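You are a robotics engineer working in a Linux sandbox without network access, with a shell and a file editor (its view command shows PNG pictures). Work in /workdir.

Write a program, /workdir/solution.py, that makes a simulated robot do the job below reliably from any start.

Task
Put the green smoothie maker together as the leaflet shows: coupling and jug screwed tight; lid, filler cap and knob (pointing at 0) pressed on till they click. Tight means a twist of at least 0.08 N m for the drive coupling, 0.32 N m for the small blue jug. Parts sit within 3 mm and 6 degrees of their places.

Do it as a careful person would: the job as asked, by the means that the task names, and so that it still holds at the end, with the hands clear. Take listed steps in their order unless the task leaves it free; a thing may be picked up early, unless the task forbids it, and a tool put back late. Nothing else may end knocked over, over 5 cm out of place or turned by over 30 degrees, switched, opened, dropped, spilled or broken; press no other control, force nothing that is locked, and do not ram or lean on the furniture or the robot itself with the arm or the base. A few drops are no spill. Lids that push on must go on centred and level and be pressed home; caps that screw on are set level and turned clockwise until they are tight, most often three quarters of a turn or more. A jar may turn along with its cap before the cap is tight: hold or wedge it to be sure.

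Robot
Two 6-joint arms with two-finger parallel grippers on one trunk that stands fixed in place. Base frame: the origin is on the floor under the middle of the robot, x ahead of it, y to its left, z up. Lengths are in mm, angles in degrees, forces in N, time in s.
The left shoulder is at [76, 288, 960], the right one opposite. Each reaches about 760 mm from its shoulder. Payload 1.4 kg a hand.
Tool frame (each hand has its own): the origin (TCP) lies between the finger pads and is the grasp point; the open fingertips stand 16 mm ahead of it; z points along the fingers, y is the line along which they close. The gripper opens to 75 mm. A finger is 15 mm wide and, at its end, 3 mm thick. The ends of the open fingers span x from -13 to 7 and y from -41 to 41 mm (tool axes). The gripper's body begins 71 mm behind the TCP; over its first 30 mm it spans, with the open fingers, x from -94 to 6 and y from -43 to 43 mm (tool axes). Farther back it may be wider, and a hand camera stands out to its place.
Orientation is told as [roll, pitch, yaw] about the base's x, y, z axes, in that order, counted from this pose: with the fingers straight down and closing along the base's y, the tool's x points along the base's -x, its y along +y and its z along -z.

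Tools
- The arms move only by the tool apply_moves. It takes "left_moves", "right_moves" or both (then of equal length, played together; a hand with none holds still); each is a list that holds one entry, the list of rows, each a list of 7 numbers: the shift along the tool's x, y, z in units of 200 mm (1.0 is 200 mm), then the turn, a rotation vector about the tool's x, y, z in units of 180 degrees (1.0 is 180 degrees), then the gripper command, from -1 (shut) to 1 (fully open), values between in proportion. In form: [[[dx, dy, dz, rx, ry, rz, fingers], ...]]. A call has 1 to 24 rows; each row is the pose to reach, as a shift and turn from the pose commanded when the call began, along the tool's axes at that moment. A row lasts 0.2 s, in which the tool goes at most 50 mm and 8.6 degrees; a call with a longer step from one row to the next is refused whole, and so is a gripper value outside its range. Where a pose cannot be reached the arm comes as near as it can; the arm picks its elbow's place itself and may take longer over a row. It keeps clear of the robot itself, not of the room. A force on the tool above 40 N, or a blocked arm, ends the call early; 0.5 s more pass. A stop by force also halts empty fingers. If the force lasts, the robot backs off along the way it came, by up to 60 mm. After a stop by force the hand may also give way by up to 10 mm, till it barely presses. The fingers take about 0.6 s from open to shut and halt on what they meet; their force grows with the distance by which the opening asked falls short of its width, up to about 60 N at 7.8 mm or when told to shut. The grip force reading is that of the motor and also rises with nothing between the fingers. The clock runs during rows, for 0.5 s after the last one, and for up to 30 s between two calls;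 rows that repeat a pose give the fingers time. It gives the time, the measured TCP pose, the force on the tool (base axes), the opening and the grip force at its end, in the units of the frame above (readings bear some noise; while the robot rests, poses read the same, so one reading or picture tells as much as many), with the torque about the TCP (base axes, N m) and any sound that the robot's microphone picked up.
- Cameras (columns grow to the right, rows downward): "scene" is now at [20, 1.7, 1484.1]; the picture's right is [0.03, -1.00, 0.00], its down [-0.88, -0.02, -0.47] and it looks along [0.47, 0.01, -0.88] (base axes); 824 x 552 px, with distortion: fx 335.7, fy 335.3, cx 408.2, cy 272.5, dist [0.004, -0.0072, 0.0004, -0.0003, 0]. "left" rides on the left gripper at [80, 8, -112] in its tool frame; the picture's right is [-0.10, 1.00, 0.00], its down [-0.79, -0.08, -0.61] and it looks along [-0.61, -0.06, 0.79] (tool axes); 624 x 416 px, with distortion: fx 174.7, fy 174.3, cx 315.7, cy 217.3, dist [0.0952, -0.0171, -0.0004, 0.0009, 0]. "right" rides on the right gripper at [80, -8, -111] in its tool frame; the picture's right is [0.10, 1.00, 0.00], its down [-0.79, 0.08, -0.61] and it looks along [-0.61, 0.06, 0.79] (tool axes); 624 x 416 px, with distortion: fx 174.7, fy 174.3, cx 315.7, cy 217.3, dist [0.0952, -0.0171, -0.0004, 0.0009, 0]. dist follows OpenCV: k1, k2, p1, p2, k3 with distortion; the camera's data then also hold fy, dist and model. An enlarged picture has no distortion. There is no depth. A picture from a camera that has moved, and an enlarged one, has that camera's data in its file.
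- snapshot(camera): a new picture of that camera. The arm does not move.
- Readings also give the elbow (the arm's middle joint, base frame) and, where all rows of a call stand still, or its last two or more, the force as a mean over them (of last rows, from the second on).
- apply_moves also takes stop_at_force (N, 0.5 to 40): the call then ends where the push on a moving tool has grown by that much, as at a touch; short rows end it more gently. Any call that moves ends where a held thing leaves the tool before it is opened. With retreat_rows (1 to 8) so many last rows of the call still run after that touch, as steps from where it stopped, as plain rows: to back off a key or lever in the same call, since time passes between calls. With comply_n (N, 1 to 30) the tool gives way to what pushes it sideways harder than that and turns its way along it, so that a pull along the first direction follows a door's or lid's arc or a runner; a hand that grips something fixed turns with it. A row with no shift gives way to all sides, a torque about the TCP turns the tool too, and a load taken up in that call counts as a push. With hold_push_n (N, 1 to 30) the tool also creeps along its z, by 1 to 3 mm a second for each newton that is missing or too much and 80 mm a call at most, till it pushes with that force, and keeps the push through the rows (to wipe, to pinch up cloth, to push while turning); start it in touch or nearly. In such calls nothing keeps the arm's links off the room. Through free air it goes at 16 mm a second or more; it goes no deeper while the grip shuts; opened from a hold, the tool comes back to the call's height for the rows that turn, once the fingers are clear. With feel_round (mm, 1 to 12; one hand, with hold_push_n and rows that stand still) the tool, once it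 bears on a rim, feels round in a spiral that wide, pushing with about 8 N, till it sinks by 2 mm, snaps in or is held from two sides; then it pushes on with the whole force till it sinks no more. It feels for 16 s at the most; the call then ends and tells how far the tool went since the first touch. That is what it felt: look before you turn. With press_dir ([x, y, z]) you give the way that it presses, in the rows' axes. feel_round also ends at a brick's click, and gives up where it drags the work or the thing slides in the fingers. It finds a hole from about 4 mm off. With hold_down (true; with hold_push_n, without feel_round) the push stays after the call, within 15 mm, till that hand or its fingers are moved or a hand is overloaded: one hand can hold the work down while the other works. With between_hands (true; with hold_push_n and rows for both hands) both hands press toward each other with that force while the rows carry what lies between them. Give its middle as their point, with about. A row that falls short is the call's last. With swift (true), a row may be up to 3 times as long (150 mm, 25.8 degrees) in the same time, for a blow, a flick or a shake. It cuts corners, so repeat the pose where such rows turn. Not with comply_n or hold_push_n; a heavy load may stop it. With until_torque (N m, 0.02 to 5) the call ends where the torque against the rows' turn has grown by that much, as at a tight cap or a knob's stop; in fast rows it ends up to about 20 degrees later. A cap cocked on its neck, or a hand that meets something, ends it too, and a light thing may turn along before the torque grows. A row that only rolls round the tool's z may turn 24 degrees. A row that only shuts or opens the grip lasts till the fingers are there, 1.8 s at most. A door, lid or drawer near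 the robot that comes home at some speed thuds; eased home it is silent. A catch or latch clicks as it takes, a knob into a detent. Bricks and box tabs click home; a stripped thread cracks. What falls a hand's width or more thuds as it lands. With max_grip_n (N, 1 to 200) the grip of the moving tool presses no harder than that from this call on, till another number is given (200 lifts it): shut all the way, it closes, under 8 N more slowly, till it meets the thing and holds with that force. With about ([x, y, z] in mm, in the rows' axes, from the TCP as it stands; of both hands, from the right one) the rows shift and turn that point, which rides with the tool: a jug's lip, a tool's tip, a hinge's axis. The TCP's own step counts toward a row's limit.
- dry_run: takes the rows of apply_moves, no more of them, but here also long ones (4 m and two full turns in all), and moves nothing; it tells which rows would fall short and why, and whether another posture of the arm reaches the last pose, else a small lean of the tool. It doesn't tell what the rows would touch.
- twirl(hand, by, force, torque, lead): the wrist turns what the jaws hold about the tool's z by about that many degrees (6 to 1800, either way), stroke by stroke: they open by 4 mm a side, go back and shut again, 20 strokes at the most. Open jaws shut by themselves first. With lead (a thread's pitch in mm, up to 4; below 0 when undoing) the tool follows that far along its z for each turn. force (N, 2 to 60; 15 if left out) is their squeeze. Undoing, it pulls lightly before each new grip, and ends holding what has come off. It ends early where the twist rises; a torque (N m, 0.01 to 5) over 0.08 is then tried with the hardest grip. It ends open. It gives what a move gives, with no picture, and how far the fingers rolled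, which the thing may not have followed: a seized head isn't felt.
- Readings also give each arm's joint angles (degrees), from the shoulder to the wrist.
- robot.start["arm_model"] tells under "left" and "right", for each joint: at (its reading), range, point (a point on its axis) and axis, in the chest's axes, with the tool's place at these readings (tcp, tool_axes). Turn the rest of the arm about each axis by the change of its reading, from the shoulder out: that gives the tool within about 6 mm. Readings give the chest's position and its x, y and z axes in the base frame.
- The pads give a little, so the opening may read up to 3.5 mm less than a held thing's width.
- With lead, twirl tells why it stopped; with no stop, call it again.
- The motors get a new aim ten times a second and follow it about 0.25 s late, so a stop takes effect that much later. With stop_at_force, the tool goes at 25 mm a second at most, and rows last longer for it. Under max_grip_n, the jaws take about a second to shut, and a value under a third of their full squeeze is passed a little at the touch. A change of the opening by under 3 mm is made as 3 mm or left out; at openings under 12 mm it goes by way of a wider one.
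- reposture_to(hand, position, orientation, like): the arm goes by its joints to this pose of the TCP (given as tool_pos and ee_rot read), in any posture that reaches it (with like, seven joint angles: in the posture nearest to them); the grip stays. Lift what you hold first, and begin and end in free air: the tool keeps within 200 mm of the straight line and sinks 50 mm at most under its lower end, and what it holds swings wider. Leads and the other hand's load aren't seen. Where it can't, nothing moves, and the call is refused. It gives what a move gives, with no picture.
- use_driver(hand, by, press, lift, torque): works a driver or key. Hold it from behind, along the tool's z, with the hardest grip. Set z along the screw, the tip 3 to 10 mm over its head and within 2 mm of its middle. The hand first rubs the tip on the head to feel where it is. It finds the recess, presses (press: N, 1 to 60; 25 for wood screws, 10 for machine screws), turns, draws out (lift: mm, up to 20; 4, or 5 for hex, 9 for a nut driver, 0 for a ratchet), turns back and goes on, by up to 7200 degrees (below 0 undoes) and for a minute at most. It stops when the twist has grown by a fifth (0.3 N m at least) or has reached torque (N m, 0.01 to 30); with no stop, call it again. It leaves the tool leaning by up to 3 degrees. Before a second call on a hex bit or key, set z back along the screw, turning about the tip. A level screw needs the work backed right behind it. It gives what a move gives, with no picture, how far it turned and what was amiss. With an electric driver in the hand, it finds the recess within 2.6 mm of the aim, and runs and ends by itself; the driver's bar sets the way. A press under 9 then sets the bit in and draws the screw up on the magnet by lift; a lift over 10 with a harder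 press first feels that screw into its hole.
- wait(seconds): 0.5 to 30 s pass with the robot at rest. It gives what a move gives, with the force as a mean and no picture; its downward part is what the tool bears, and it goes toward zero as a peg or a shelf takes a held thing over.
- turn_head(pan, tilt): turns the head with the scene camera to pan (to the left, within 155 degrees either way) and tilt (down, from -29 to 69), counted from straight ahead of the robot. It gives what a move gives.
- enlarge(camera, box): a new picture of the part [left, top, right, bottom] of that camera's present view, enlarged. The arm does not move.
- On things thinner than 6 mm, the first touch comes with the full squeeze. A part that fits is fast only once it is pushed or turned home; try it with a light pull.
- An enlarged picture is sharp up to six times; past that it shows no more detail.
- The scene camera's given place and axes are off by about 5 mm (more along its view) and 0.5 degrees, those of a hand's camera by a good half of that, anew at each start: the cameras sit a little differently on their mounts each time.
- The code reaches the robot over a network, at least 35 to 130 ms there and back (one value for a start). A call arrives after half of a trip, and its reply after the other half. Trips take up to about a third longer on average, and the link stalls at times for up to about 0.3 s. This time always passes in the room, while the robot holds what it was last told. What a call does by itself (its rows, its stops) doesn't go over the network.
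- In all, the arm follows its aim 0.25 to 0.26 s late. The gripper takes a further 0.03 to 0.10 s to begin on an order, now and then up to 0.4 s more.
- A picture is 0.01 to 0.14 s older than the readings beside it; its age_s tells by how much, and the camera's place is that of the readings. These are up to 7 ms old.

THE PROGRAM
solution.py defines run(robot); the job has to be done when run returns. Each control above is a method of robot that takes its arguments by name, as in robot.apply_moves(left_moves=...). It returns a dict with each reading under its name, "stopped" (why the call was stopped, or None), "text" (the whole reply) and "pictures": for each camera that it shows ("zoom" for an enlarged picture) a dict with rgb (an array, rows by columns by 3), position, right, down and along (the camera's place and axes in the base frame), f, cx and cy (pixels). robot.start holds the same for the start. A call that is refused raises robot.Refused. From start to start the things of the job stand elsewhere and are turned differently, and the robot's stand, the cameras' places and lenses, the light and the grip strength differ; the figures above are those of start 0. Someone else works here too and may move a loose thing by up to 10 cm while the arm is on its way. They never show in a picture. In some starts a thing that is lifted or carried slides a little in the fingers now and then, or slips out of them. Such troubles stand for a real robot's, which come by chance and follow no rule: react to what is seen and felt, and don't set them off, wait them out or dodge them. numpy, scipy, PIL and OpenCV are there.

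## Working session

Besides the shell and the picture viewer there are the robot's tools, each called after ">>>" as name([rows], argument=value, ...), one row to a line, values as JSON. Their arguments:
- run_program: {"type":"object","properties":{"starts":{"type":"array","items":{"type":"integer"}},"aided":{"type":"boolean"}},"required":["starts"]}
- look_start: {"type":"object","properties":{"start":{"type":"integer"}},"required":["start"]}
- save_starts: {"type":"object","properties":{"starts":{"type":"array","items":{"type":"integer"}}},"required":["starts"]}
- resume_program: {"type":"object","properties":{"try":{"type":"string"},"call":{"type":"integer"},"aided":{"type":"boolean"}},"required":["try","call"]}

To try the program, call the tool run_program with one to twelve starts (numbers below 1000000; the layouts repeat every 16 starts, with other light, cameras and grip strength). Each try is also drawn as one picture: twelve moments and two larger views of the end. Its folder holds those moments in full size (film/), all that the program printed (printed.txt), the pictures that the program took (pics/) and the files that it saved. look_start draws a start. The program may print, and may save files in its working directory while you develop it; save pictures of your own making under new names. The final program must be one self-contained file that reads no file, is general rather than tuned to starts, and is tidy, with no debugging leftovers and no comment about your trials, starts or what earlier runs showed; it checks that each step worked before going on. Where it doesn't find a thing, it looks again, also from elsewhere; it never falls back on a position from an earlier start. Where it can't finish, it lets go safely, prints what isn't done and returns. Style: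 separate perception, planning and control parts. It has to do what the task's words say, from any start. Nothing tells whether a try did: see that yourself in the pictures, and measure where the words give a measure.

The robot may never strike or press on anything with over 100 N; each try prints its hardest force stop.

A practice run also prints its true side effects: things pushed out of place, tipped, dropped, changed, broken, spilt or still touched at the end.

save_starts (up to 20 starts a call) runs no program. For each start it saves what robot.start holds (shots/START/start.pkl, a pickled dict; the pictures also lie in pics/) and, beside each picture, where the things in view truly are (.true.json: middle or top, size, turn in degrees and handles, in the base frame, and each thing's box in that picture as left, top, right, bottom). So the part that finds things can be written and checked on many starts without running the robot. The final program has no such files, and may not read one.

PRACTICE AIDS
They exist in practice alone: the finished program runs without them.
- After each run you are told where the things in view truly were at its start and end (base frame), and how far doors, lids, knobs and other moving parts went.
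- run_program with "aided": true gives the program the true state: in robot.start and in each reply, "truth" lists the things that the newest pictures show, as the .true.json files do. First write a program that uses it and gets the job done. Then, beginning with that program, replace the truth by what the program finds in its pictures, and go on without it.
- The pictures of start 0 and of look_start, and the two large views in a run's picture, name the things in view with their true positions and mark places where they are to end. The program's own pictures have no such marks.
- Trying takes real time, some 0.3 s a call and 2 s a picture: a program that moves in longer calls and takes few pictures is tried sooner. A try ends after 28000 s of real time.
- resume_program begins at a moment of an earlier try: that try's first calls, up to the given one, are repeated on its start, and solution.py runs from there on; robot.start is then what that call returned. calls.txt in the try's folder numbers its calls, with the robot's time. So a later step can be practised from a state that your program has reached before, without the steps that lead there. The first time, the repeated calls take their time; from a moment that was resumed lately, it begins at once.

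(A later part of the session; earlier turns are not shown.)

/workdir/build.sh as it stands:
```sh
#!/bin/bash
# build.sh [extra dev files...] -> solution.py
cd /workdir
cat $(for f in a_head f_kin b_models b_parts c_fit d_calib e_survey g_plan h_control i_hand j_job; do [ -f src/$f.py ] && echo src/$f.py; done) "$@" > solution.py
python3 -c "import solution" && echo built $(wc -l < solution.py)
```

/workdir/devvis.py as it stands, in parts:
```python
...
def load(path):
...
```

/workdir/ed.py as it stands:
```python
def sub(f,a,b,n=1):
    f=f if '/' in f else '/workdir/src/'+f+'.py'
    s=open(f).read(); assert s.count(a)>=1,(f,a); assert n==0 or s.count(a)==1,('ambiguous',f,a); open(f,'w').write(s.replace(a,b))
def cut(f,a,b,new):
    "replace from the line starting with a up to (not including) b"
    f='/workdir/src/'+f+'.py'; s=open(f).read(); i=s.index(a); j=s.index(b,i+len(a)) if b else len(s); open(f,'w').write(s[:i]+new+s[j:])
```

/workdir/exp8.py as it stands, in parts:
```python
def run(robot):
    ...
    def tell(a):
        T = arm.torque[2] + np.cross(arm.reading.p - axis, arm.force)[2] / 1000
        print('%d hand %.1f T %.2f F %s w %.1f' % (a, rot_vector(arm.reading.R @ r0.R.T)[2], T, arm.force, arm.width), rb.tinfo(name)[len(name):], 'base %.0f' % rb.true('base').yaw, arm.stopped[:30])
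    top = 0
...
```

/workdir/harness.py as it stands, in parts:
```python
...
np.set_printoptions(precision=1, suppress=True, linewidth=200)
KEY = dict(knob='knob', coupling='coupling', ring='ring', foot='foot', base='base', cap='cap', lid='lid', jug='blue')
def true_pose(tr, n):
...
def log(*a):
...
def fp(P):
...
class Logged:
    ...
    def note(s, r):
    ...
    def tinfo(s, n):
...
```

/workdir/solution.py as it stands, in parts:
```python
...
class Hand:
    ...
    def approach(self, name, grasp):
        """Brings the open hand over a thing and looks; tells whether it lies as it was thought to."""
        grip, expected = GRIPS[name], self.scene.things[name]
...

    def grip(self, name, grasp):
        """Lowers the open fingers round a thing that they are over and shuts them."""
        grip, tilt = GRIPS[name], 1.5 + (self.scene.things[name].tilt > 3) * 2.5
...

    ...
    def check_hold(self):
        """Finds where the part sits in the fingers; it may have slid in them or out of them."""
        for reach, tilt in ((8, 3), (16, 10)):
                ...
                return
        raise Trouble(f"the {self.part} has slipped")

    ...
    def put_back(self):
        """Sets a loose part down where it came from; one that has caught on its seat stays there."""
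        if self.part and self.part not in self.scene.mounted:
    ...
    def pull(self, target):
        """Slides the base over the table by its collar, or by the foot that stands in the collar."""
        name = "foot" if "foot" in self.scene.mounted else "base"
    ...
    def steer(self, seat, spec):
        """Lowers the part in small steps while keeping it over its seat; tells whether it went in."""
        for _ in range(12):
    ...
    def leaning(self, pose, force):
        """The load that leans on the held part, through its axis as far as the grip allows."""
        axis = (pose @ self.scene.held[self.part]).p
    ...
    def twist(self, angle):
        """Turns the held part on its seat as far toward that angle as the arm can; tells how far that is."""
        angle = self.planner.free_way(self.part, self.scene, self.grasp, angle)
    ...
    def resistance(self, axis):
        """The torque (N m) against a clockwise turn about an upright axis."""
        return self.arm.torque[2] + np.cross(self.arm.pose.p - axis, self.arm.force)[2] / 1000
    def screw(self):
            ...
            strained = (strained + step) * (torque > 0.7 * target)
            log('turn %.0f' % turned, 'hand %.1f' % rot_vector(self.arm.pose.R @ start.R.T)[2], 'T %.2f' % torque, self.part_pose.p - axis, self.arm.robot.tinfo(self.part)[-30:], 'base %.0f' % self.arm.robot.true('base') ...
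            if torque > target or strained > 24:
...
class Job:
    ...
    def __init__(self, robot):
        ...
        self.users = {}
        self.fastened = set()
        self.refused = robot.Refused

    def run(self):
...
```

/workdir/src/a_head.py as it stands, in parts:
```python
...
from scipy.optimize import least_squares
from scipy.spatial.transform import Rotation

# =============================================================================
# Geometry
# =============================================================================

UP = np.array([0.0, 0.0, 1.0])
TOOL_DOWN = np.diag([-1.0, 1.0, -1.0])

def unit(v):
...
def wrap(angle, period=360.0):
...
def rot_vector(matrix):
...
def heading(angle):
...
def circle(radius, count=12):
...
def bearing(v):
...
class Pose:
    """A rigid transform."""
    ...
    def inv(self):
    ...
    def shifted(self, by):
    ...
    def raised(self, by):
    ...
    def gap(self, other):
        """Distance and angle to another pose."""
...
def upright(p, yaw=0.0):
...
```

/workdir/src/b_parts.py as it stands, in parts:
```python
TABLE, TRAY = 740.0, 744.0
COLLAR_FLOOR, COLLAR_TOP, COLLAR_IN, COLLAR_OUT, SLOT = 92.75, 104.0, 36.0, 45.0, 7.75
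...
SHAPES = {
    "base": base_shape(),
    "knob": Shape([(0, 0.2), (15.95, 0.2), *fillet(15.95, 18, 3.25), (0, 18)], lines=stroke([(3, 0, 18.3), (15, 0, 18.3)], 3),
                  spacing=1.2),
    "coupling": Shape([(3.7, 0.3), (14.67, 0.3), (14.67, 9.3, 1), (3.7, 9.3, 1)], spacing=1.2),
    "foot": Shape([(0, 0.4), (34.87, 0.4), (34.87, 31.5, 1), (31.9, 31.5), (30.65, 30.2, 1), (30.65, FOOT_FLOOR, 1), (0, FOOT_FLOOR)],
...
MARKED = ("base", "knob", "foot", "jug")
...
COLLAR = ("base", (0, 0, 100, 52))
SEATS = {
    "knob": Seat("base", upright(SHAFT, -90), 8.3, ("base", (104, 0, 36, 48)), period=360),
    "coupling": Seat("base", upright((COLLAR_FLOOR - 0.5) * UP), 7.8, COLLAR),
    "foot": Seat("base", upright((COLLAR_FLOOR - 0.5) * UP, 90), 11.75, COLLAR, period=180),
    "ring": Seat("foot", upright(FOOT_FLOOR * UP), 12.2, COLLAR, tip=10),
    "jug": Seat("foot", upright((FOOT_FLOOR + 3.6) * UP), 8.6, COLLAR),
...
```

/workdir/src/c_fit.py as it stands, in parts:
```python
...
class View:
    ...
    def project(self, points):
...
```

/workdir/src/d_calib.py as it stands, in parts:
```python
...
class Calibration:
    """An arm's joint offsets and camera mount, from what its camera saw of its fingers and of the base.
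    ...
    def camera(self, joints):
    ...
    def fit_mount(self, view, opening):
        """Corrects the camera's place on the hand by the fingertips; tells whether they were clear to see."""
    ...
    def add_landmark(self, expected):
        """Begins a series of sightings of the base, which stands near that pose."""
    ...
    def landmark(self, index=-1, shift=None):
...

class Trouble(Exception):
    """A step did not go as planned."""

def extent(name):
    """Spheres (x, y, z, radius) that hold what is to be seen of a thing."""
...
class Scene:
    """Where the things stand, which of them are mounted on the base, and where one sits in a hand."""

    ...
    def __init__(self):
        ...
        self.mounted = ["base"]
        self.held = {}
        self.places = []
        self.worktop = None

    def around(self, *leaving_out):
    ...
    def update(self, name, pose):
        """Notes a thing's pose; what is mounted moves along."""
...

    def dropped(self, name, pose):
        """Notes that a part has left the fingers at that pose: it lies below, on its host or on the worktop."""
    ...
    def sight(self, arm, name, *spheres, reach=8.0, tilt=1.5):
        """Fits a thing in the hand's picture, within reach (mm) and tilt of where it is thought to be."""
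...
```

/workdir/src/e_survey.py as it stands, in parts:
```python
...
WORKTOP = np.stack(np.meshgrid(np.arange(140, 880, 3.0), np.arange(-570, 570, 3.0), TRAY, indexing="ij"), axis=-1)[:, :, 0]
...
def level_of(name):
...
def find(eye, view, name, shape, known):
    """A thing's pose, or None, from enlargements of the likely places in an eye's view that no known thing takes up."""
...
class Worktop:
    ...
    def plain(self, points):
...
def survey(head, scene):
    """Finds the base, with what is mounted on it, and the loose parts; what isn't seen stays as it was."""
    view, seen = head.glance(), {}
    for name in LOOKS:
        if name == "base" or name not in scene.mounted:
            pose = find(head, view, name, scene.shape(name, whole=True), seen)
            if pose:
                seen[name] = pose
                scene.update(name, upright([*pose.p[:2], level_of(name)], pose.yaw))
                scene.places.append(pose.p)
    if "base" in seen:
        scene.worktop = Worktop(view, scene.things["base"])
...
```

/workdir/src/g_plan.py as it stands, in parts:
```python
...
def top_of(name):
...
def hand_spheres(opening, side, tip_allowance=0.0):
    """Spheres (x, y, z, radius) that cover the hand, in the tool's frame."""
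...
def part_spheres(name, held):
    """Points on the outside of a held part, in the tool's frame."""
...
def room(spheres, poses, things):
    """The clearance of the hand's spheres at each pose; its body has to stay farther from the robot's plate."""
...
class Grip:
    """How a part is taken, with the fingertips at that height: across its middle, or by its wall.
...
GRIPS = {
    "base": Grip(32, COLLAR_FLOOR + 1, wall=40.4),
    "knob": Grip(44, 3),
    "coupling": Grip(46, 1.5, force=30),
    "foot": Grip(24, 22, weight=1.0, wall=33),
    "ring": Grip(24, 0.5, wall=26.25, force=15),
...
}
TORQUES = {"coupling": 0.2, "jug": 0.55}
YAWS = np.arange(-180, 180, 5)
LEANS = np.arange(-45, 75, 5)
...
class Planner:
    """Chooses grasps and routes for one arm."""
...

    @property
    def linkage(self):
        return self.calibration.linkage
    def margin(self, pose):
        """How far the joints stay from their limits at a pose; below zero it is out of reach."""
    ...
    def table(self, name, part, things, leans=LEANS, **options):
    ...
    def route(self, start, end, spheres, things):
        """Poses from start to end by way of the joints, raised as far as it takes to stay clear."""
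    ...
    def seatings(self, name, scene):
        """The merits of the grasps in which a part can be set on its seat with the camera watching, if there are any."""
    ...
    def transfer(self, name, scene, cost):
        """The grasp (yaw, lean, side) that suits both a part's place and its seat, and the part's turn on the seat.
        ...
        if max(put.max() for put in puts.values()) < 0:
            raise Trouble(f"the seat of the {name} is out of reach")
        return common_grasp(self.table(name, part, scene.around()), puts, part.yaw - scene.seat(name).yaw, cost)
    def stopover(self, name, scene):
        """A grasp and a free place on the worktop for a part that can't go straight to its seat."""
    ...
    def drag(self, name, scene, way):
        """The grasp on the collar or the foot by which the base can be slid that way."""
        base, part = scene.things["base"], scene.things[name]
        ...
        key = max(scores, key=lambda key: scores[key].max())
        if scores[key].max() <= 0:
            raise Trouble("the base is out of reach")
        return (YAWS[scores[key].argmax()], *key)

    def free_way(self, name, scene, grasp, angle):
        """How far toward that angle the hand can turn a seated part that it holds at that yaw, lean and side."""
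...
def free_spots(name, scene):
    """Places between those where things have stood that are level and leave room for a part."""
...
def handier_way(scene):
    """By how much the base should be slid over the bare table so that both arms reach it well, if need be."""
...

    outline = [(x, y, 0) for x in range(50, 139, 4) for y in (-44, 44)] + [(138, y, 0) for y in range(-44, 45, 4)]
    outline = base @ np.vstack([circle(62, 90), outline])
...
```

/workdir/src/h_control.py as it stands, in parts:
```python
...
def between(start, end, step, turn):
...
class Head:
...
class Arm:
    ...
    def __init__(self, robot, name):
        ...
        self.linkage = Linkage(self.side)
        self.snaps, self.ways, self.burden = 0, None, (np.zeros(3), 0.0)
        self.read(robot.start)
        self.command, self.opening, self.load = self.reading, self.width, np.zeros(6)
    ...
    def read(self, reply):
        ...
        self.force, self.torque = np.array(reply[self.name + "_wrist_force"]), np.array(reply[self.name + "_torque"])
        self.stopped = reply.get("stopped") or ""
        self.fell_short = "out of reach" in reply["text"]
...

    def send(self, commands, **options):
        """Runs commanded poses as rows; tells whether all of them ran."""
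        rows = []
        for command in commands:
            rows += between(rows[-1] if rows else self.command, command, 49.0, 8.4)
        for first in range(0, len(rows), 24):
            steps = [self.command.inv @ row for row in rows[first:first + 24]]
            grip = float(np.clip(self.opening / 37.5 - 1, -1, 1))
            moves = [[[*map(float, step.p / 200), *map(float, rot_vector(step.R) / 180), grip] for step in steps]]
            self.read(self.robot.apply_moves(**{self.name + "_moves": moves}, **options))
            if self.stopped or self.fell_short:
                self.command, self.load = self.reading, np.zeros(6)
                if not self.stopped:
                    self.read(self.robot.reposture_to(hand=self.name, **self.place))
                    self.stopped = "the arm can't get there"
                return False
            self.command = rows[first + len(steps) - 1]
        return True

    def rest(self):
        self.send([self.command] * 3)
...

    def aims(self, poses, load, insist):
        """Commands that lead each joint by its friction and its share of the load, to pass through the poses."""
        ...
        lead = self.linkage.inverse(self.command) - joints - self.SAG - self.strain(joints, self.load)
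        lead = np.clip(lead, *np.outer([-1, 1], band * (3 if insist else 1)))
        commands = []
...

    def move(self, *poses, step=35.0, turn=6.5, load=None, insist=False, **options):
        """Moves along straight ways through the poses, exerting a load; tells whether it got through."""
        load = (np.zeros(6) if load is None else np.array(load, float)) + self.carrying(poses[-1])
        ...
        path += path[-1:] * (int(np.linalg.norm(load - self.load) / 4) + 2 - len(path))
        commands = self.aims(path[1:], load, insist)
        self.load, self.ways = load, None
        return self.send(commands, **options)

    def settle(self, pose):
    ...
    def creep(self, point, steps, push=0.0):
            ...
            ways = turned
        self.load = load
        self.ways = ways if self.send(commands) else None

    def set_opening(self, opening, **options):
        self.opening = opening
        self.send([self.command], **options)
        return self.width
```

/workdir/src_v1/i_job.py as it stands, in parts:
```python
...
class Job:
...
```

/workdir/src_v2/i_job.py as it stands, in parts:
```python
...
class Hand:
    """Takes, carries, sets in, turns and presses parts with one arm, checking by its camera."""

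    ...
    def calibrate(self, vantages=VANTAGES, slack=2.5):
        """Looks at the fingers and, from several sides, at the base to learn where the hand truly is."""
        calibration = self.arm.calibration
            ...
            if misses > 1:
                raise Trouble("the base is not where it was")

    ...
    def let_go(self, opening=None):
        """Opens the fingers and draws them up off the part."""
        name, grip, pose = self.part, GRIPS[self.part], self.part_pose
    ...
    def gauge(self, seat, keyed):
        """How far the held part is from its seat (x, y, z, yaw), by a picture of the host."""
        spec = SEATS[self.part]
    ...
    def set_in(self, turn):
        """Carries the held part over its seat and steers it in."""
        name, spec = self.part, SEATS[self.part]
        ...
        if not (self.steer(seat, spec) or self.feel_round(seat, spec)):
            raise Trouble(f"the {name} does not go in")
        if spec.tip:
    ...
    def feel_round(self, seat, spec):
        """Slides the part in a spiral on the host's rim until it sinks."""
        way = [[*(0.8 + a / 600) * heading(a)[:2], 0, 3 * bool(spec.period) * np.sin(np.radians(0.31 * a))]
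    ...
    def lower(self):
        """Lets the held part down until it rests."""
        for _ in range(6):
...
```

```bash
cd /workdir && cat > /tmp/e1.py <<'EOF'
from ed import *
# Trouble goes to the top
cut('d_calib','class Trouble(Exception):','def extent(name):','')
sub('a_head','''from scipy.spatial.transform import Rotation

''','''from scipy.spatial.transform import Rotation


class Trouble(Exception):
    """A step did not go as planned."""


''')
sub('d_calib','''        self.held = {}
''','''        self.fastened = set()
        self.held = {}
''')
sub('d_calib','''    """Where the things stand, which of them are mounted on the base, and where one sits in a hand."""''','''    """Where the things stand, which of them are mounted on the base and fastened there, and where one sits in a hand."""''')
sub('e_survey','''        if name == "base" or name not in scene.mounted:
''','''        if name not in scene.things or scene.things[name].p[2] < TRAY + 20:
''')
sub('e_survey','''            if pose:
                seen[name] = pose
                scene.update(name, upright([*pose.p[:2], level_of(name)], pose.yaw))
                scene.places.append(pose.p)
''','''            if pose:
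                seen[name] = pose
                scene.discover(name, pose)
''')
sub('e_survey','''and the loose parts; what''','''and the parts on the worktop; what''')
sub('d_calib','''    def dropped(self, name, pose):''','''    def discover(self, name, pose):
        """Notes a thing that was seen from afar, standing on the worktop."""
        self.update(name, upright([*pose.p[:2], level_of(name)], pose.yaw))
        self.places.append(pose.p)

    def dropped(self, name, pose):''')
# Arm: stops raise
sub('h_control','''        self.snaps, self.ways, self.burden = 0, None, (np.zeros(3), 0.0)
''','''        self.clicks, self.emptied = 0, False
        self.ways, self.burden = None, (np.zeros(3), 0.0)
''')
cut('h_control','        self.stopped = reply.get("stopped") or ""','    @property\n    def lag','''        self.emptied |= "left the tool" in (reply.get("stopped") or "")
        self.clicks += any(word in line for line in reply["text"].lower().splitlines() if "heard" in line
                           for word in ("snap", "click"))

''')
cut('h_control','    def send(self, commands, **options):','    def rest(self):','''    def send(self, commands, **options):
        """Runs commanded poses as rows."""
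        rows = []
        for command in commands:
            rows += between(rows[-1] if rows else self.command, command, 49.0, 8.4)
        for first in range(0, len(rows), 24):
            steps = [self.command.inv @ row for row in rows[first:first + 24]]
            grip = float(np.clip(self.opening / 37.5 - 1, -1, 1))
            moves = [[[*map(float, step.p / 200), *map(float, rot_vector(step.R) / 180), grip] for step in steps]]
            reply = self.robot.apply_moves(**{self.name + "_moves": moves}, **options)
            self.read(reply)
            if reply.get("stopped") or "out of reach" in reply["text"]:
                self.command, self.load, self.ways = self.reading, np.zeros(6), None
                if not reply.get("stopped"):
                    self.read(self.robot.reposture_to(hand=self.name, **self.place))
                raise Trouble((reply.get("stopped") or "the arm can't get there").split(";")[0])
            self.command = rows[first + len(steps) - 1]

''')
sub('h_control','''exerting a load; tells whether it got through."""''','''exerting a load."""''')
sub('h_control','''        return self.send(commands, **options)
''','''        self.send(commands)
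''')
sub('h_control','''load=None, insist=False, **options):''','''load=None):''')
sub('h_control','''self.aims(path[1:], load, insist)''','''self.aims(path[1:], load)''')
sub('h_control','''def aims(self, poses, load, insist):''','''def aims(self, poses, load):''')
sub('h_control','''np.clip(lead, *np.outer([-1, 1], band * (3 if insist else 1)))''','''np.clip(lead, -band, band)''')
sub('h_control','''        self.load = load
        self.ways = ways if self.send(commands) else None
''','''        self.load, self.ways = load, ways
        self.send(commands)
''')
sub('h_control','''        self.opening = opening
        self.send([self.command], **options)
        return self.width
''','''        self.opening, self.emptied = opening, False
        self.send([self.command], **options)
''')
# planner
sub('g_plan','''    "coupling": Grip(46, 1.5, force=30),''','''    "coupling": Grip(46, 1.5),''')
sub('g_plan','''TORQUES = {"coupling": 0.2, "jug": 0.55}
''','')
sub('g_plan','''        if scores[key].max() <= 0:
            raise Trouble("the base is out of reach")
        return (YAWS[scores[key].argmax()], *key)
''','''        return ((YAWS[scores[key].argmax()], *key), way) if scores[key].max() > 0 else None
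''')
sub('g_plan','''by which the base can be slid that way."""''','''by which the base can be slid that way, and the way; None if there is none."""''')
sub('g_plan','''    outline = [(x, y, 0) for x in range(50, 139, 4) for y in (-44, 44)] + [(138, y, 0) for y in range(-44, 45, 4)]''','''    outline = [(x, y, 0) for x in range(50, 147, 4) for y in (-44, 44)] + [(146, y, 0) for y in range(-44, 45, 4)]''')
EOF
python3 /tmp/e1.py && grep -n "insist\|\.snaps\|\.stopped" src/*.py
cat > src/i_hand.py <<'EOF'


# =============================================================================
# Control: what a hand does with the things
# =============================================================================

# A thread is in its last turn where it resists with the first torque (N m), and at its stop where it resists with the
# second or has resisted for that many degrees. Both torques lie well above what is asked, as the joints' friction is in them.
THREADS = {"coupling": (0.22, 0.36, 12.0), "jug": (0.45, 0.8, 18.0)}


class Hand:
    """Takes, carries, sets in, turns and presses parts with one arm, checking by its camera."""

    VANTAGES = ((0, 35, 70, 95), (0, 15, 120, 110), (40, 30, 40, 75), (-40, 30, 40, 75), (0, 55, 0, 80))
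    LOOKOUTS = ((285, 190, 935, -10), (360, 340, 960, 5), (420, 90, 1000, 10), (520, 300, 980, 25))

    def __init__(self, robot, name, scene):
        self.arm, self.scene = Arm(robot, name), scene
        self.planner = Planner(self.arm.calibration)
        self.mount_known = self.calibrated = False
        self.part = self.home = self.grasp = None

    @property
    def part_pose(self):
        return self.arm.pose @ self.scene.held[self.part]

    @property
    def spheres(self):
        spheres = hand_spheres(max(self.arm.opening, self.arm.width), self.arm.side)
        return np.vstack([spheres, part_spheres(self.part, self.scene.held[self.part])]) if self.part else spheres

    def travel(self, pose):
        self.arm.move(*self.planner.route(self.arm.pose, pose, self.spheres, self.scene.around()), pose)

    def park(self):
        pose = Pose([230, 430 * self.arm.side, 1000], tool_axes(0, 0))
        if self.arm.pose.gap(pose)[0] > 30:
            self.travel(pose)

    # ---- looking ----

    def inspect(self, name, *spheres, **options):
        return self.scene.inspect(self.arm, name, *spheres, **options)

    def locate(self, name, **options):
        """Finds a thing anew; the coupling on its shaft is found by the collar round it."""
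        if name != "coupling" or name not in self.scene.mounted:
            return self.inspect(name, **options)
        self.inspect(*COLLAR, **options)
        return self.scene.things[name]

    def calibrate(self, vantages=VANTAGES):
        """Looks at the fingers and, from several sides, at the base to learn where the hand truly is."""
        calibration = self.arm.calibration
        calibration.add_landmark(self.scene.things["base"])
        self.arm.opening, hits, misses = 75, 0, 0
        for vantage in vantages:
            pose = self.planner.vantage(self.scene.things["base"] @ (COLLAR_TOP * UP), *vantage, self.scene.around())
            if pose is None:
                continue
            self.travel(pose)
            if not self.mount_known:
                self.mount_known = calibration.fit_mount(self.arm.look(self.arm.pose.p, 48), self.arm.width)
            rough = len(calibration.sightings) < 2
            view, fit = self.scene.sight(self.arm, "base", reach=40 if rough else 16 if hits else 25, tilt=5 if rough else 3)
            if fit.quality > 0.75:
                calibration.note(view, fit)
                self.scene.update("base", calibration.landmark())
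            hits, misses = hits + (fit.quality > 0.75), misses + (fit.quality <= 0.75)
            if misses > 1:
                break
        self.calibrated = len(calibration.sightings) > 2
        if misses > 1 or not (hits and self.calibrated):
            raise Trouble("the base is not where it was")

    def search(self, name):
        """Looks for a thing on the worktop from several places; tells whether it was found."""
        known = {other: pose for other, pose in self.scene.around(name).items() if other in SHAPES}
        self.arm.opening = 75
        for x, y, z, lean in self.LOOKOUTS:
            lookout = Pose([x, y * self.arm.side, z], tool_axes(0, lean))
            if self.planner.margin(lookout) > 3 and room(self.spheres, [lookout], self.scene.around())[0] > 20:
                self.travel(lookout)
                pose = find(self.arm, self.arm.glance(), name, self.scene.shape(name, whole=True), known)
                if pose:
                    self.scene.discover(name, pose)
                    return True
        return False

    def examine(self, name, where_it_is):
        """Looks at a part on its seat, first from where the hand is if so asked, then from two sides.

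        For each look it gives whether the host was seen and the part's pose as seen from the seat, or None.
        """
        shape, watch = SHAPES[name], SEATS[name].watch
        for swing in (None, 0, 35)[not where_it_is:]:
            if swing is not None:
                pose = self.planner.vantage(self.scene.seat(name) @ (shape.height * UP), swing, 25, 30 + 1.5 * shape.radius,
                                            45 + 0.1 * shape.height, self.scene.around())
                if pose is None:
                    continue
                self.arm.opening = 75
                self.travel(pose)
            _, host = self.scene.sight(self.arm, *watch, reach=10 if swing is None else 22)
            if host.quality >= 0.7:
                self.scene.update(watch[0], host.pose)
            _, fit = self.scene.sight(self.arm, name, reach=6 if swing is None else 10, tilt=4)
            found = self.scene.seat(name).inv @ fit.pose if fit.quality >= self.scene.SURE else None
            log('examine', name, fp(found), self.arm.robot.tinfo(name), self.arm.robot.tinfo('base'))  # dev
            yield host.quality >= 0.7, found

    # ---- taking and letting go ----

    def approach(self, name, grasp):
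        """Brings the open hand over a thing and looks; tells whether it lies as it was thought to."""
        grip, expected = GRIPS[name], self.scene.things[name]
        self.arm.opening = grip.opening
        pose = grip.pose(expected, *grasp).raised(top_of(name) - grip.height + 14)
        self.travel(pose if name in self.scene.mounted and name != "base" else pose @ Pose((0, 0, -18)))
        try:
            found = self.locate(name, reach=25, tilt=max(2.0, expected.tilt))
        except Trouble:
            if name not in self.scene.mounted:
                del self.scene.things[name]
            raise
        return expected.gap(found)[0] < 12 and (name not in MARKED or abs(wrap(expected.yaw - found.yaw)) < 6)

    def seize(self, name, plan):
        """Grips a thing. plan gives a grasp and an aim, or None; the aim is handed on, or None if there was no plan."""
        for _ in range(3):
            choice = plan()
            if choice is None:
                return None
            if self.approach(name, choice[0]):
                break
        self.grip(name, choice[0])
        return choice[1]

    def grip(self, name, grasp):
        """Lowers the open fingers round a thing that they are over and shuts them."""
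        grip, tilt = GRIPS[name], 1.5 + (self.scene.things[name].tilt > 3) * 2.5
        hover = grip.pose(self.scene.things[name], *grasp).raised(top_of(name) - grip.height + 6)
        if hover.gap(self.arm.pose)[0] > 10:
            self.arm.move(hover)
            self.locate(name, tilt=tilt)
        pose = grip.pose(self.scene.things[name], *grasp)
        if self.planner.margin(pose) < -1:
            raise Trouble(f"the {name} is out of reach")
        self.arm.move(pose.raised(3), step=7)
        self.arm.settle(pose)
        log('reach', name, self.arm.pose.p - pose.p)  # dev
        self.arm.set_opening(0, max_grip_n=grip.force)
        if self.arm.width < 20 and not grip.wall:
            raise Trouble(f"the fingers have missed the {name}")
        self.home = self.locate(name, tilt=2 * tilt)
        self.part, self.grasp = name, grasp
        self.scene.held[name] = self.arm.pose.inv @ self.home

    def take(self, name, plan):
        """Lifts a loose part as planned, see seize."""
        aim = self.seize(name, plan)
        if aim is not None:
            self.arm.bear_weight(self.scene.held[name] @ (top_of(name) / 2 * UP), GRIPS[name].weight)
            self.arm.move(self.arm.pose.raised(25), step=10)
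            self.check_hold()
        return aim

    def check_hold(self):
        """Finds where the part sits in the fingers; it may have slid in them or out of them."""
        for reach, tilt in ((8, 3), (16, 10)):
            _, fit = self.scene.sight(self.arm, self.part, reach=reach, tilt=tilt)
            if fit.quality >= self.scene.SURE:
                self.scene.held[self.part] = self.arm.pose.inv @ fit.pose
                return
        raise Trouble(f"the {self.part} has slipped")

    def lower(self):
        """Lets the held part down until it rests."""
        for _ in range(6):
            before = self.arm.pose.p[2]
            self.arm.creep(self.part_pose.p, [[0, 0, -2, 0]] * 2)
            if before - self.arm.pose.p[2] < 1.5:
                break
        self.arm.bear_weight()

    def put_down(self, place):
        pose = place @ self.scene.held[self.part].inv
        self.travel(pose.raised(20))
        self.arm.move(pose.raised(3), step=6)
        self.lower()
        self.scene.things[self.part] = place
        self.let_go()

    def let_go(self):
        """Opens the fingers and draws them up off the part."""
        name, grip = self.part, GRIPS[self.part]
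        self.scene.things[name] = upright(self.scene.things[name].p, self.part_pose.yaw)
        self.forget_part()
        self.arm.relax()
        self.arm.set_opening(14 if name == "ring" else grip.opening)
        self.arm.move(self.arm.pose.raised(top_of(name) - grip.height + 12), step=10)

    def forget_part(self):
        del self.scene.held[self.part]
        self.part = None
        self.arm.bear_weight()

    def put_back(self):
        """Sets a loose part down where it came from; one that has caught on its seat stays there."""
        if self.part is None or self.part in self.scene.mounted:
            return
        if self.arm.emptied:
            self.scene.dropped(self.part, self.part_pose)
            return self.forget_part()
        start = self.arm.pose
        self.arm.move(start.raised(16), step=5)
        if self.arm.pose.p[2] - start.p[2] < 7 and self.planner.margin(start.raised(16)) > 0:
            self.arm.move(start, step=5)
            self.scene.things[self.part] = self.part_pose
            self.scene.mounted.append(self.part)
        else:
            self.put_down(self.home)

    def release(self):
        """Opens the hand, whatever state it is in, and lifts it clear."""
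        if self.part:
            return self.let_go()
        if self.arm.opening == 0:
            self.arm.set_opening(max(24, self.arm.width + 14))
        if room(self.spheres, [self.arm.pose], self.scene.around())[0] < 3:
            self.arm.move(self.arm.pose.raised(25), step=10)

    def pull(self, way):
        """Slides the base over the table by its collar, or by the foot that stands in the collar."""
        name = "foot" if "foot" in self.scene.mounted else "base"
        if self.seize(name, lambda: self.planner.drag(name, self.scene, way)) is not None:
            base = self.scene.things["base"]
            self.arm.move(self.arm.pose.shifted(way), load=[*9 * unit(way), 0, 0, 0], step=10)
            self.scene.update("base", upright(base.p + (self.part_pose.p - self.home.p) * [1, 1, 0],
                                              base.yaw + wrap(self.part_pose.yaw - self.home.yaw)))
            self.let_go()

    # ---- setting in ----

    def gauge(self, seat, keyed=False):
        """How far the held part is from its seat (x, y, z, yaw), by a picture of the host."""
        spec = SEATS[self.part]
        self.inspect(*spec.watch, reach=6)
        seat, part = self.scene.things[spec.host] @ seat, self.part_pose
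        report(self, seat, 'gauge')  # dev
        return np.append(part.p - seat.p, wrap(part.yaw - seat.yaw) * keyed)

    def set_in(self, turn):
        """Carries the held part over its seat and steers it in."""
        name, spec = self.part, SEATS[self.part]
        seat = spec.pose @ upright((0, 0, 0), turn)
        far = unit(self.scene.held[name].inv.p * [-1, -1, 0])
        if spec.tip:
            seat = seat @ Pose().turned(spec.tip * np.cross(UP, far), SHAPES[name].radius * far).shifted(-1.5 * far)

        def over(rise):
            return (self.scene.things[spec.host] @ seat).raised(spec.entry + rise) @ self.scene.held[name].inv

        clear = max(22.0, TABLE + COLLAR_TOP + 16 - self.scene.seat(name).p[2] - spec.entry)
        for rise in (clear, 22, 22):
            self.travel(over(rise))
            self.inspect(*spec.watch, reach=20)
            self.check_hold()
            if self.planner.margin(over(8)) < -1:
                raise Trouble(f"the seat of the {name} is out of reach")
            if self.arm.pose.gap(over(22))[0] < 12:
                break
        self.arm.move(over(8), step=8)
        if not (self.steer(seat, spec) or self.feel_round(seat, spec)):
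            raise Trouble(f"the {name} does not go in")
        if spec.tip:
            down = self.gauge(seat)[2] - 3
            self.arm.creep(self.part_pose.p, [[*(self.part_pose.R @ far)[:2] * 1.2, -down / 2, 0]] * 2)
        else:
            self.lower()
        self.scene.things[name] = self.scene.seat(name, turn)
        self.scene.mounted.append(name)
        self.grasp = (bearing(self.arm.pose.R[:, 1]) - 90, *self.grasp[1:])

    def steer(self, seat, spec):
        """Lowers the part in small steps while keeping it over its seat; tells whether it went in."""
        for _ in range(12):
            off = self.gauge(seat, bool(spec.period))
            high, true = off[2] - spec.entry, np.linalg.norm(off[:2]) < 0.5 and abs(off[3]) < 0.7
            if high < -1.5:
                break
            down = high + 4 if true and high < 2.5 or high < 0.4 else max(0.0, 0.7 * (high - 1.2))
            self.arm.creep(self.part_pose.p, [[-off[0], -off[1], 0, -off[3]], [0, 0, -down / 2, 0], [0, 0, -down / 2, 0]])
            if down > high:
                break
        self.check_hold()
        return self.gauge(seat)[2] - spec.entry < -1.5

    def feel_round(self, seat, spec):
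        """Slides the part in a spiral on the host's rim until it sinks."""
        way = [[*(0.8 + a / 600) * heading(a)[:2], 0, 3 * bool(spec.period) * np.sin(np.radians(0.31 * a))]
               for a in np.arange(0, 73) * 36.0]
        steps = np.diff(np.vstack([np.zeros(4), way]), axis=0)
        for first in range(0, 72, 12):
            self.arm.creep(self.part_pose.p, steps[first:first + 12], 0.7)
            if self.gauge(seat)[2] - spec.entry < -1.5:
                return True
        return False

    # ---- fastening ----

    def take_hold(self, name, angle):
        """Grips a part on its seat, unless it is in the hand, so that it can be turned toward that angle."""
        if self.part is None:
            self.seize(name, lambda: (self.planner.stroke(name, self.scene, angle), angle))

    def leaning(self, pose, force):
        """The load that leans on the held part, through its axis as far as the grip allows."""
        axis = (pose @ self.scene.held[self.part]).p
        return pushing(pose, axis + (pose.p - axis) * (0.5 if GRIPS[self.part].wall else 0.0), force)

    def press(self):
        """Presses the held part harder and harder until it clicks."""
        heard, rest = self.arm.clicks, self.arm.pose
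        for force in range(8, 50, 4):
            self.arm.move(self.arm.pose.raised(-1), load=self.leaning(self.arm.pose, force))
            log('press', force, fp(self.part_pose), self.arm.robot.tinfo(self.part), self.arm.robot.tinfo('base'))  # dev
            if self.arm.clicks > heard:
                self.scene.fastened.add(self.part)
            if self.arm.clicks > heard or self.arm.force[2] > 34:
                break
        self.arm.move(rest)

    def twist(self, angle):
        """Turns the held part on its seat as far toward that angle as the arm can; tells how far that is."""
        angle = self.planner.free_way(self.part, self.scene, self.grasp, angle)
        self.turn_about(self.arm.pose, self.part_pose.p, 0, angle, 1.0)
        self.grasp = (self.grasp[0] + angle, *self.grasp[1:])
        return angle

    def turn_about(self, start, axis, begin, end, push):
        poses = [start.turned(a * UP, axis) for a in np.linspace(begin, end, int(abs(end - begin) / 3) + 2)[1:]]
        self.arm.move(*poses, load=self.leaning(poses[-1], push))

    def resistance(self, axis):
        """The torque (N m) against a clockwise turn about an upright axis."""
        return self.arm.torque[2] + np.cross(self.arm.pose.p - axis, self.arm.force)[2] / 1000

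    def screw(self, resisted):
        """Turns the held part clockwise for one stroke, or till it is tight; keeps count of the degrees that it has resisted."""
        start, axis, (firm, hard, enough) = self.arm.pose, self.part_pose.p, THREADS[self.part]
        stroke = -self.planner.free_way(self.part, self.scene, self.grasp, -120)
        turned, torque = 0.0, firm * (resisted > 0)
        while turned < stroke and resisted < enough:
            step = min(stroke - turned, 3.0 if torque > 0.7 * firm else 8.0)
            self.turn_about(start, axis, -turned, -turned - step, 2.0)
            turned, torque = turned + step, self.resistance(axis)
            if torque > hard:
                self.arm.rest()
                torque = self.resistance(axis)
            resisted = enough if torque > hard else resisted + 3 if torque > firm else max(0, resisted - 3 * (turned > 6))
            log('turn %.0f' % turned, 'hand %.1f' % rot_vector(self.arm.pose.R @ start.R.T)[2], 'T %.2f' % torque, resisted, self.part_pose.p - axis, self.arm.robot.tinfo(self.part)[-30:], 'base %.0f' % self.arm.robot.true('base').yaw if self.arm.robot.true('base') else '')  # dev
        if resisted >= enough:
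            self.scene.fastened.add(self.part)
        return resisted
EOF
cat > src/j_job.py <<'EOF'


# =============================================================================
# The job
# =============================================================================


class Job:
    """The leaflet's steps in their order; each is checked, and tried again after a fresh look if it fails."""

    ATTEMPTS = 8

    def __init__(self, robot):
        self.scene, self.head = Scene(), Head(robot)
        self.hands = [Hand(robot, name, self.scene) for name in ("left", "right")]
        self.mishaps = (Trouble, robot.Refused)
        self.up_to_date = False
        self.threaded = set()

    def run(self):
        steps = {"knob": self.fit_knob, "coupling": self.screw_on, "foot": self.set_in, "ring": self.set_in,
                 "jug": self.screw_on, "lid": self.press_on, "cap": self.press_on}
        to_do = list(steps)
        for name, step in steps.items():
            if self.attempt(step, name):
                to_do.remove(name)
                log('DONE', name)  # dev
            elif name not in self.scene.fastened:
                break
        self.free_hands()
        print("Not done: " + ", ".join(to_do) if to_do else "The smoothie maker is put together.")

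    def attempt(self, step, name):
        """Carries out a step, clearing up and looking round after each mishap; tells whether it worked."""
        for count in range(1, self.ATTEMPTS + 1):
            try:
                if not self.up_to_date:
                    self.look_round()
                if name not in self.scene.things or count % 3 == 0 and self.scene.on_worktop(name):
                    self.search(name)
                step(name)
                return True
            except self.mishaps as trouble:
                print(f"{name}: {trouble}")
                log('TROUBLE', name, trouble)  # dev
                self.free_hands()
                self.up_to_date = False
        return False

    def free_hands(self):
        for hand in self.hands:
            for action in (hand.put_back, hand.put_back, hand.release, hand.release, hand.park, hand.park):
                try:
                    action()
                except self.mishaps as trouble:
                    print(f"{hand.arm.name} hand: {trouble}")
                    log('TROUBLE free', trouble)  # dev

    def use(self, hand):
        """Makes a hand the one at work and parks the other."""
        self.hands.sort(key=lambda other: other is not hand)
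        self.hands[1].park()
        return hand

    def hand_for(self, name):
        """The hand at work, unless the other one is clearly nearer to a thing."""
        distances = [np.linalg.norm(hand.arm.linkage.root - self.scene.things[name].p) for hand in self.hands]
        return self.use(self.hands[int(distances[1] < distances[0] - 50 and self.hands[0].part is None)])

    def look_round(self):
        """Finds the things, brings the base within easy reach and has both hands learn where they truly are."""
        for hand in self.hands:
            hand.park()
        seen = survey(self.head, self.scene)
        if "base" not in self.scene.things:
            self.search("base")
        way = handier_way(self.scene) if "base" in seen and "jug" not in self.scene.mounted else None
        if way is not None:
            hand = self.hand_for("base")
            if not hand.calibrated:
                hand.calibrate()
            hand.pull(way)
            hand.calibrate(Hand.VANTAGES[2:4])
        for hand in self.hands[::-1]:
            if not hand.calibrated:
                self.use(hand).calibrate()
        self.up_to_date = True

    def search(self, name):
        """Looks for a thing with the hands' cameras, beginning on the side where it was last."""
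        hands = sorted(self.hands, key=lambda hand: -hand.arm.side * self.scene.sides.get(name, 1))
        if not any(self.use(hand).search(name) for hand in hands) and name not in self.scene.things:
            raise Trouble(f"the {name} can't be found")

    # ---- the steps ----

    def bring(self, name, cost=np.zeros_like):
        """Takes a part to its seat, unless it is there already, and gives the hand that is to go on with it.

        cost tells how unwelcome turns on the seat are. A part that can't go straight there is first set down on the way.
        """
        for _ in range(3):
            hand = self.hand_for(name)
            if name in self.scene.mounted:
                return hand
            turn = hand.take(name, lambda: hand.planner.transfer(name, self.scene, cost))
            if turn is not None:
                period = SEATS[name].period
                hand.set_in(turn - wrap(turn, period) if period and abs(wrap(turn, period)) < 3 else turn)
                return hand
            self.look_round()
            hand = self.hand_for(name)
            hand.put_down(hand.take(name, lambda: hand.planner.stopover(name, self.scene)))
        raise Trouble(f"the {name} can't be brought to its seat")

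    def check(self, hand, name, highest=2.5):
        """Lets go of a part and makes sure that it is on its seat; if it is not, it counts as loose again."""
        was_held, host_seen, last = hand.part is not None, False, None
        if was_held:
            hand.let_go()
        for seen, found in hand.examine(name, was_held):
            if found and np.linalg.norm(found.p[:2]) < 4 and -4 < found.p[2] < highest and found.tilt < 4:
                self.scene.things[name] = self.scene.seat(name) @ found
                return found
            host_seen, last = host_seen or seen, found or last
        if host_seen and name not in self.scene.fastened | self.threaded:
            self.scene.unmount(name, last)
        raise Trouble(f"the {name} does not sit right")

    def set_in(self, name):
        period = SEATS[name].period
        self.check(self.bring(name, lambda turns: 10.0 * (period and np.abs(wrap(turns, period)) > 2.6)), name)

    def fit_knob(self, name):
        hand = self.bring(name, lambda turns: 0.6 * (np.abs(turns) > 2.6) + 0.5 * (np.abs(turns) > 100))
        for _ in range(8):
            if name in self.scene.fastened:
                break
            if hand.part is None:
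                hand.take_hold(name, -self.check(hand, name, highest=8).yaw)
            hand.check_hold()
            askew = hand.gauge(SEATS[name].pose, keyed=True)[3]
            if abs(askew) < 1.5:
                self.press_home(hand, name)
            elif abs(askew + hand.twist(-askew)) > 1:
                hand.let_go()
        if abs(self.check(hand, name).yaw) > 6 or name not in self.scene.fastened:
            raise Trouble("the knob does not point at 0")

    def press_home(self, hand, name):
        """Presses a part until it clicks; one that a firm press leaves at its full depth has clicked unheard."""
        hand.take_hold(name, 0)
        hand.press()
        if name not in self.scene.fastened:
            if self.check(hand, name, highest=8).p[2] > 1:
                raise Trouble(f"the {name} does not click")
            self.scene.fastened.add(name)

    def press_on(self, name):
        hand = self.bring(name)
        if name not in self.scene.fastened:
            self.press_home(hand, name)
        self.check(hand, name)

    def screw_on(self, name):
        hand, resisted = self.bring(name), 0
        if name not in self.threaded:
            self.check(hand, name, highest=8)
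        for _ in range(16):
            if name in self.scene.fastened:
                return self.check(hand, name, highest=4)
            if hand.part:
                hand.let_go()
            hand.take_hold(name, -120)
            self.threaded.add(name)
            resisted = hand.screw(resisted)
        raise Trouble(f"the {name} does not get tight")


def run(robot):
    Job(robot).run()
EOF
cat > /tmp/e2.py <<'EOF'
from ed import *
sub('d_calib','''        self.places = []
''','''        self.places, self.sides = [], {}
''')
sub('d_calib','''        self.places.append(pose.p)
''','''        self.places.append(pose.p)
        self.sides[name] = np.sign(pose.p[1])

    def on_worktop(self, name):
        return self.things[name].p[2] < TRAY + 20

    def unmount(self, name, found):
        """Notes that a part is not on its seat but at that pose as seen from there, or at an unknown place."""
        self.mounted.remove(name)
        del self.things[name]
        if found:
            self.things[name] = self.seat(name) @ found
''')
sub('e_survey','''scene.things[name].p[2] < TRAY + 20:''','''scene.on_worktop(name):''')
EOF
python3 /tmp/e2.py
cat > dev_run.py <<'EOF'

def report(H, seat, tag):
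    name = H.part; P = H.part_pose; p = Pose(P.p - seat.p, P.R @ seat.R.T); sp = SEATS[name]; rb = H.arm.robot
    t, h = rb.true(name), rb.true(sp.host)
    log(tag, name, 'est', fp(p), '| true', None if t is None or h is None else t.p - (h @ sp.pose).p, rb.tinfo(name)[-18:])

def run(robot):
    Job(Logged(robot)).run()
EOF
./build.sh harness.py dev_run.py; cat dv.py
```

```text
src/h_control.py:48:        self.lens = self.robot.snapshot(camera="scene")["pictures"]["scene"]
src/h_control.py:101:        return View(self.robot.snapshot(camera=self.name)["pictures"][self.name], self.calibration.camera(self.joints))
src/i_hand.py:24:            if "left the tool" in self.arm.stopped:
src/i_hand.py:26:            raise Trouble(self.arm.stopped.split(";")[0])
src/i_hand.py:270:        heard, rest = self.arm.snaps, self.arm.pose
src/i_hand.py:274:            if self.arm.snaps > heard or self.arm.force[2] > 34:
src/i_hand.py:277:        return self.arm.snaps > heard
built 2098
import os
for f in ('a_head','f_kin','b_models','b_parts','c_fit','d_calib','e_survey','g_plan','h_control'):
    if os.path.exists(f'/workdir/src/{f}.py'): exec(open(f'/workdir/src/{f}.py').read())
_s=open('/workdir/devvis.py').read().split('\n',1)[1]
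exec(_s)
```

```bash
cd /workdir && cat > t38.py <<'EOF'
from t37 import *
np.set_printoptions(precision=1,suppress=True,linewidth=200)
for s in map(int,sys.argv[1:]):
    S,v=scene_of(s); w=handier_way(S)
    if w is not None: S.update('base',S.things['base'].shifted(w))
    out=[]
    for n in ('knob','coupling','foot','ring','jug','lid','cap'):
        if n not in S.things: out.append(n+' ?'); continue
        side=1 if S.things[n].p[1]>S.things['base'].p[1]*0 else -1
        P=Planner(Calibration(side,Pose())); t=time.time()
        per=SEATS[n].period
        cost=(lambda turns: 0.6 * (np.abs(turns) > 2.6) + 0.5 * (np.abs(turns) > 100)) if n=='knob' else (lambda turns: 10.0 * (per and np.abs(wrap(turns, per)) > 2.6))
        try:
            r=P.transfer(n,S,cost)
            if r is None:
                g,goal=P.stopover(n,S); out.append('%s STOP %s from %s to %s'%(n,np.array(g),S.things[n].p[:2],goal.p[:2])); S.things[n]=goal; r=P.transfer(n,S,cost)
            out.append('%s %s %.0f (%.1fs)'%(n,np.array(r[0]),r[1],time.time()-t))
        except Trouble as e: out.append('%s FAIL %s'%(n,e))
        S.things[n]=S.seat(n); S.mounted.append(n)
    print(s,S.things['base'].p[:2],' | '.join(out),flush=True)
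EOF
(python3 t38.py 0 2 3 9 1 4 &  python3 t38.py 5 6 7 8 10 11; wait)
```

```text
Traceback (most recent call last):
  File "/workdir/t38.py", line 14, in <module>
    r=P.transfer(n,S,cost)
  File "<string>", line 187, in transfer
  File "<string>", line 252, in common_grasp
NameError: name 'log' is not defined
Traceback (most recent call last):
  File "/workdir/t38.py", line 14, in <module>
    r=P.transfer(n,S,cost)
  File "<string>", line 187, in transfer
  File "<string>", line 252, in common_grasp
NameError: name 'log' is not defined
```

```bash
cd /workdir && echo 'log=lambda *a:None' >> dv.py && (python3 t38.py 0 2 3 9 1 4 &  python3 t38.py 5 6 7 8 10 11; wait)
```

```text
5 [516.5 -97.8] knob [-65  25   0] -98 (0.9s) | coupling [-25  35   0] 73 (1.1s) | foot [-50  35   1] 178 (1.6s) | ring [-25  40   1] -17 (1.3s) | jug [-15  30   1] 40 (1.3s) | lid [-5 35  0] 30 (0.8s) | cap [-25  35   0] 50 (0.8s)
0 [454.4  -1.1] knob [-40 -35   0] -159 (1.1s) | coupling [-40  15   0] 106 (1.0s) | foot [-40  15   1] 179 (1.9s) | ring [-20  15   1] -4 (1.8s) | jug FAIL the jug and its seat are not both within reach | lid [10 35  0] 45 (0.6s) | cap [ 0 40  0] 55 (0.6s)
6 [466.3  -0.6] knob [75 25  0] 0 (0.9s) | coupling [-20  15   0] 59 (0.9s) | foot [-5 15  1] -179 (1.6s) | ring [-15  15   1] -41 (1.7s) | jug [-5 30  1] 29 (1.6s) | lid [15 35  0] 4 (0.7s) | cap [-15  40   0] 34 (0.7s)
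2 [434.7 -20.8] knob [-45 -20   0] -153 (0.9s) | coupling [-40  15   0] -91 (0.8s) | foot [-30  15   1] 2 (1.7s) | ring [-25  15   1] 164 (2.1s) | jug FAIL the jug and its seat are not both within reach | lid [15 30  0] -163 (0.8s) | cap [ 0 30  0] -148 (0.6s)
7 [515.7  -1.2] knob [95 -5  0] -1 (0.9s) | coupling [-15  25   0] 79 (0.8s) | foot [-45  25   1] -180 (1.4s) | ring [-15  25   1] -11 (1.5s) | jug [ 0 35  1] 68 (1.3s) | lid [15 40  0] 28 (0.7s) | cap [-10  45   0] 53 (0.8s)
3 [384.6 -51.8] knob [-55 -20   0] -100 (0.9s) | coupling [-40  15   0] -90 (1.0s) | foot [-25  15   1] 1 (1.8s) | ring [-25  15   1] 165 (1.8s) | jug FAIL the jug and its seat are not both within reach | lid [15 25  0] -152 (0.7s) | cap [ 0 35  0] -137 (0.6s)
8 [509.4   4.9] knob [15  5  0] 1 (0.9s) | coupling [-10  20   0] 58 (0.8s) | foot [ 5 20  1] -2 (1.4s) | ring [-10  25   1] -32 (1.4s) | jug [ 0 35  1] 40 (1.1s) | lid [15 40  0] 5 (0.7s) | cap [-5 45  0] 25 (0.8s)
9 [423.6 -36.8] knob [20 25  0] 100 (0.7s) | coupling [-25  15   0] -121 (0.8s) | foot [ 0 20  1] -180 (1.5s) | ring [-20  15   1] 144 (1.7s) | jug [20 25  1] -156 (1.3s) | lid [ 5 30  0] -141 (0.8s) | cap [-20  30   0] -116 (0.8s)
10 [464.4  -0.9] knob [-45  20   0] -1 (0.9s) | coupling [-20  15   0] 70 (0.9s) | foot [30 15 -1] 178 (1.6s) | ring [-15  15  -1] -25 (1.8s) | jug [ 0 30  1] 38 (1.3s) | lid [15 35  0] 18 (0.8s) | cap [-10  35   0] 43 (0.9s)
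1 [516.4  -4.5] knob [45 25  0] -1 (1.0s) | coupling [-15  25   0] 69 (0.8s) | foot [-30  25   1] -179 (1.4s) | ring [-15  25   1] -21 (1.4s) | jug [-10  35  -1] 22 (1.2s) | lid [10 40  0] 27 (0.7s) | cap [-10  45   0] 47 (0.7s)
11 [513.7 -82.7] knob [ 20 -15   0] 0 (0.8s) | coupling [-30  35   0] 74 (0.8s) | foot [15 35 -1] 2 (1.4s) | ring [-25  35   1] -21 (1.4s) | jug [-15  30   1] 30 (1.3s) | lid [ 0 35  0] 10 (0.8s) | cap [-25  35   0] 35 (0.9s)
4 [ 514.2 -100.3] knob [-30  25   0] -1 (0.8s) | coupling [-30  35   0] 88 (0.7s) | foot [25 35 -1] -178 (1.4s) | ring [-25  40   1] -7 (1.3s) | jug [-15  30   1] 51 (1.1s) | lid [-5 35  0] 41 (0.9s) | cap [-25  35   0] 61 (0.7s)
```

```bash
cd /workdir && cat > t39.py <<'EOF'
from t37 import *
np.set_printoptions(precision=1,suppress=True,linewidth=200)
ims=[]
for s in map(int,sys.argv[1:]):
    S,v=scene_of(s); print(s,{k:p.p[:2] for k,p in S.things.items() if k in SHAPES}, 'jug yaw',S.things['jug'].yaw)
    for n in ('knob','coupling','foot','ring'): S.things[n]=S.seat(n); S.mounted.append(n)
    P=Planner(Calibration(-1,Pose()))
    a=P.table('jug',S.things['jug'],S.around()); b=P.seatings('jug',S)
    print('picks',{(int(k[0]),k[1]):round(a[k].max(),2) for k in a if a[k].max()>0})
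    print('seat',{(int(k[0]),k[1]):round(b[k].max(),2) for k in b if b[k].max()>0})
    sp=free_spots('jug',S); print(len(sp), sp[:,:2].tolist()[:30])
    im=v.rgb[...,::-1].copy(); W=WORKTOP.reshape(-1,3)
    for u in v.project(W[~S.worktop.plain(W)]).astype(int): cv2.circle(im,tuple(u),0,(255,0,255),-1)
    for u in v.project(sp).astype(int): cv2.circle(im,tuple(u),1,(0,255,255),-1)
    ims.append(im)
cv2.imwrite('/tmp/m.png',np.vstack(ims))
EOF
python3 t39.py 0 2 3
```

```text
0 {'base': array([454.4,  -1.1]), 'knob': array([183., 162.]), 'coupling': array([285., 115.]), 'foot': array([306., 281.]), 'ring': array([352., 182.]), 'jug': array([ 712.6, -195.4]), 'lid': array([ 569., -201.]), 'cap': array([ 685., -318.])} jug yaw -36.000000000000014
picks {(50, -1): np.float64(1.19), (50, 1): np.float64(1.19), (55, -1): np.float64(1.09), (55, 1): np.float64(1.09), (60, -1): np.float64(0.9), (60, 1): np.float64(0.9), (65, -1): np.float64(0.67), (65, 1): np.float64(0.67)}
seat {(-45, -1): np.float64(0.99), (-45, 1): np.float64(0.99), (-40, -1): np.float64(0.89), (-40, 1): np.float64(0.95), (-35, -1): np.float64(0.72), (-35, 1): np.float64(0.78), (-30, -1): np.float64(0.55), (-30, 1): np.float64(0.6), (-25, -1): np.float64(0.44), (-25, 1): np.float64(0.41), (-20, -1): np.float64(0.39), (-20, 1): np.float64(0.33), (-15, -1): np.float64(0.15), (-15, 1): np.float64(0.17), (25, -1): np.float64(1.13), (25, 1): np.float64(1.13), (30, -1): np.float64(1.33), (30, 1): np.float64(1.33), (35, -1): np.float64(1.31), (35, 1): np.float64(1.31), (40, -1): np.float64(1.3), (40, 1): np.float64(1.3)}
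0 []Traceback (most recent call last):
  File "/workdir/t39.py", line 13, in <module>
    for u in v.project(W[~S.worktop.plain(W)]).astype(int): cv2.circle(im,tuple(u),0,(255,0,255),-1)
                          ~~~~~~~~~~~~~~~^^^
  File "<string>", line 97, in plain
  File "<string>", line 69, in sample
cv2.error: OpenCV(4.12.0) /io/opencv/modules/imgproc/src/imgwarp.cpp:1713: error: (-215:Assertion failed) dst.cols < SHRT_MAX && dst.rows < SHRT_MAX && src.cols < SHRT_MAX && src.rows < SHRT_MAX in function 'remap'
```

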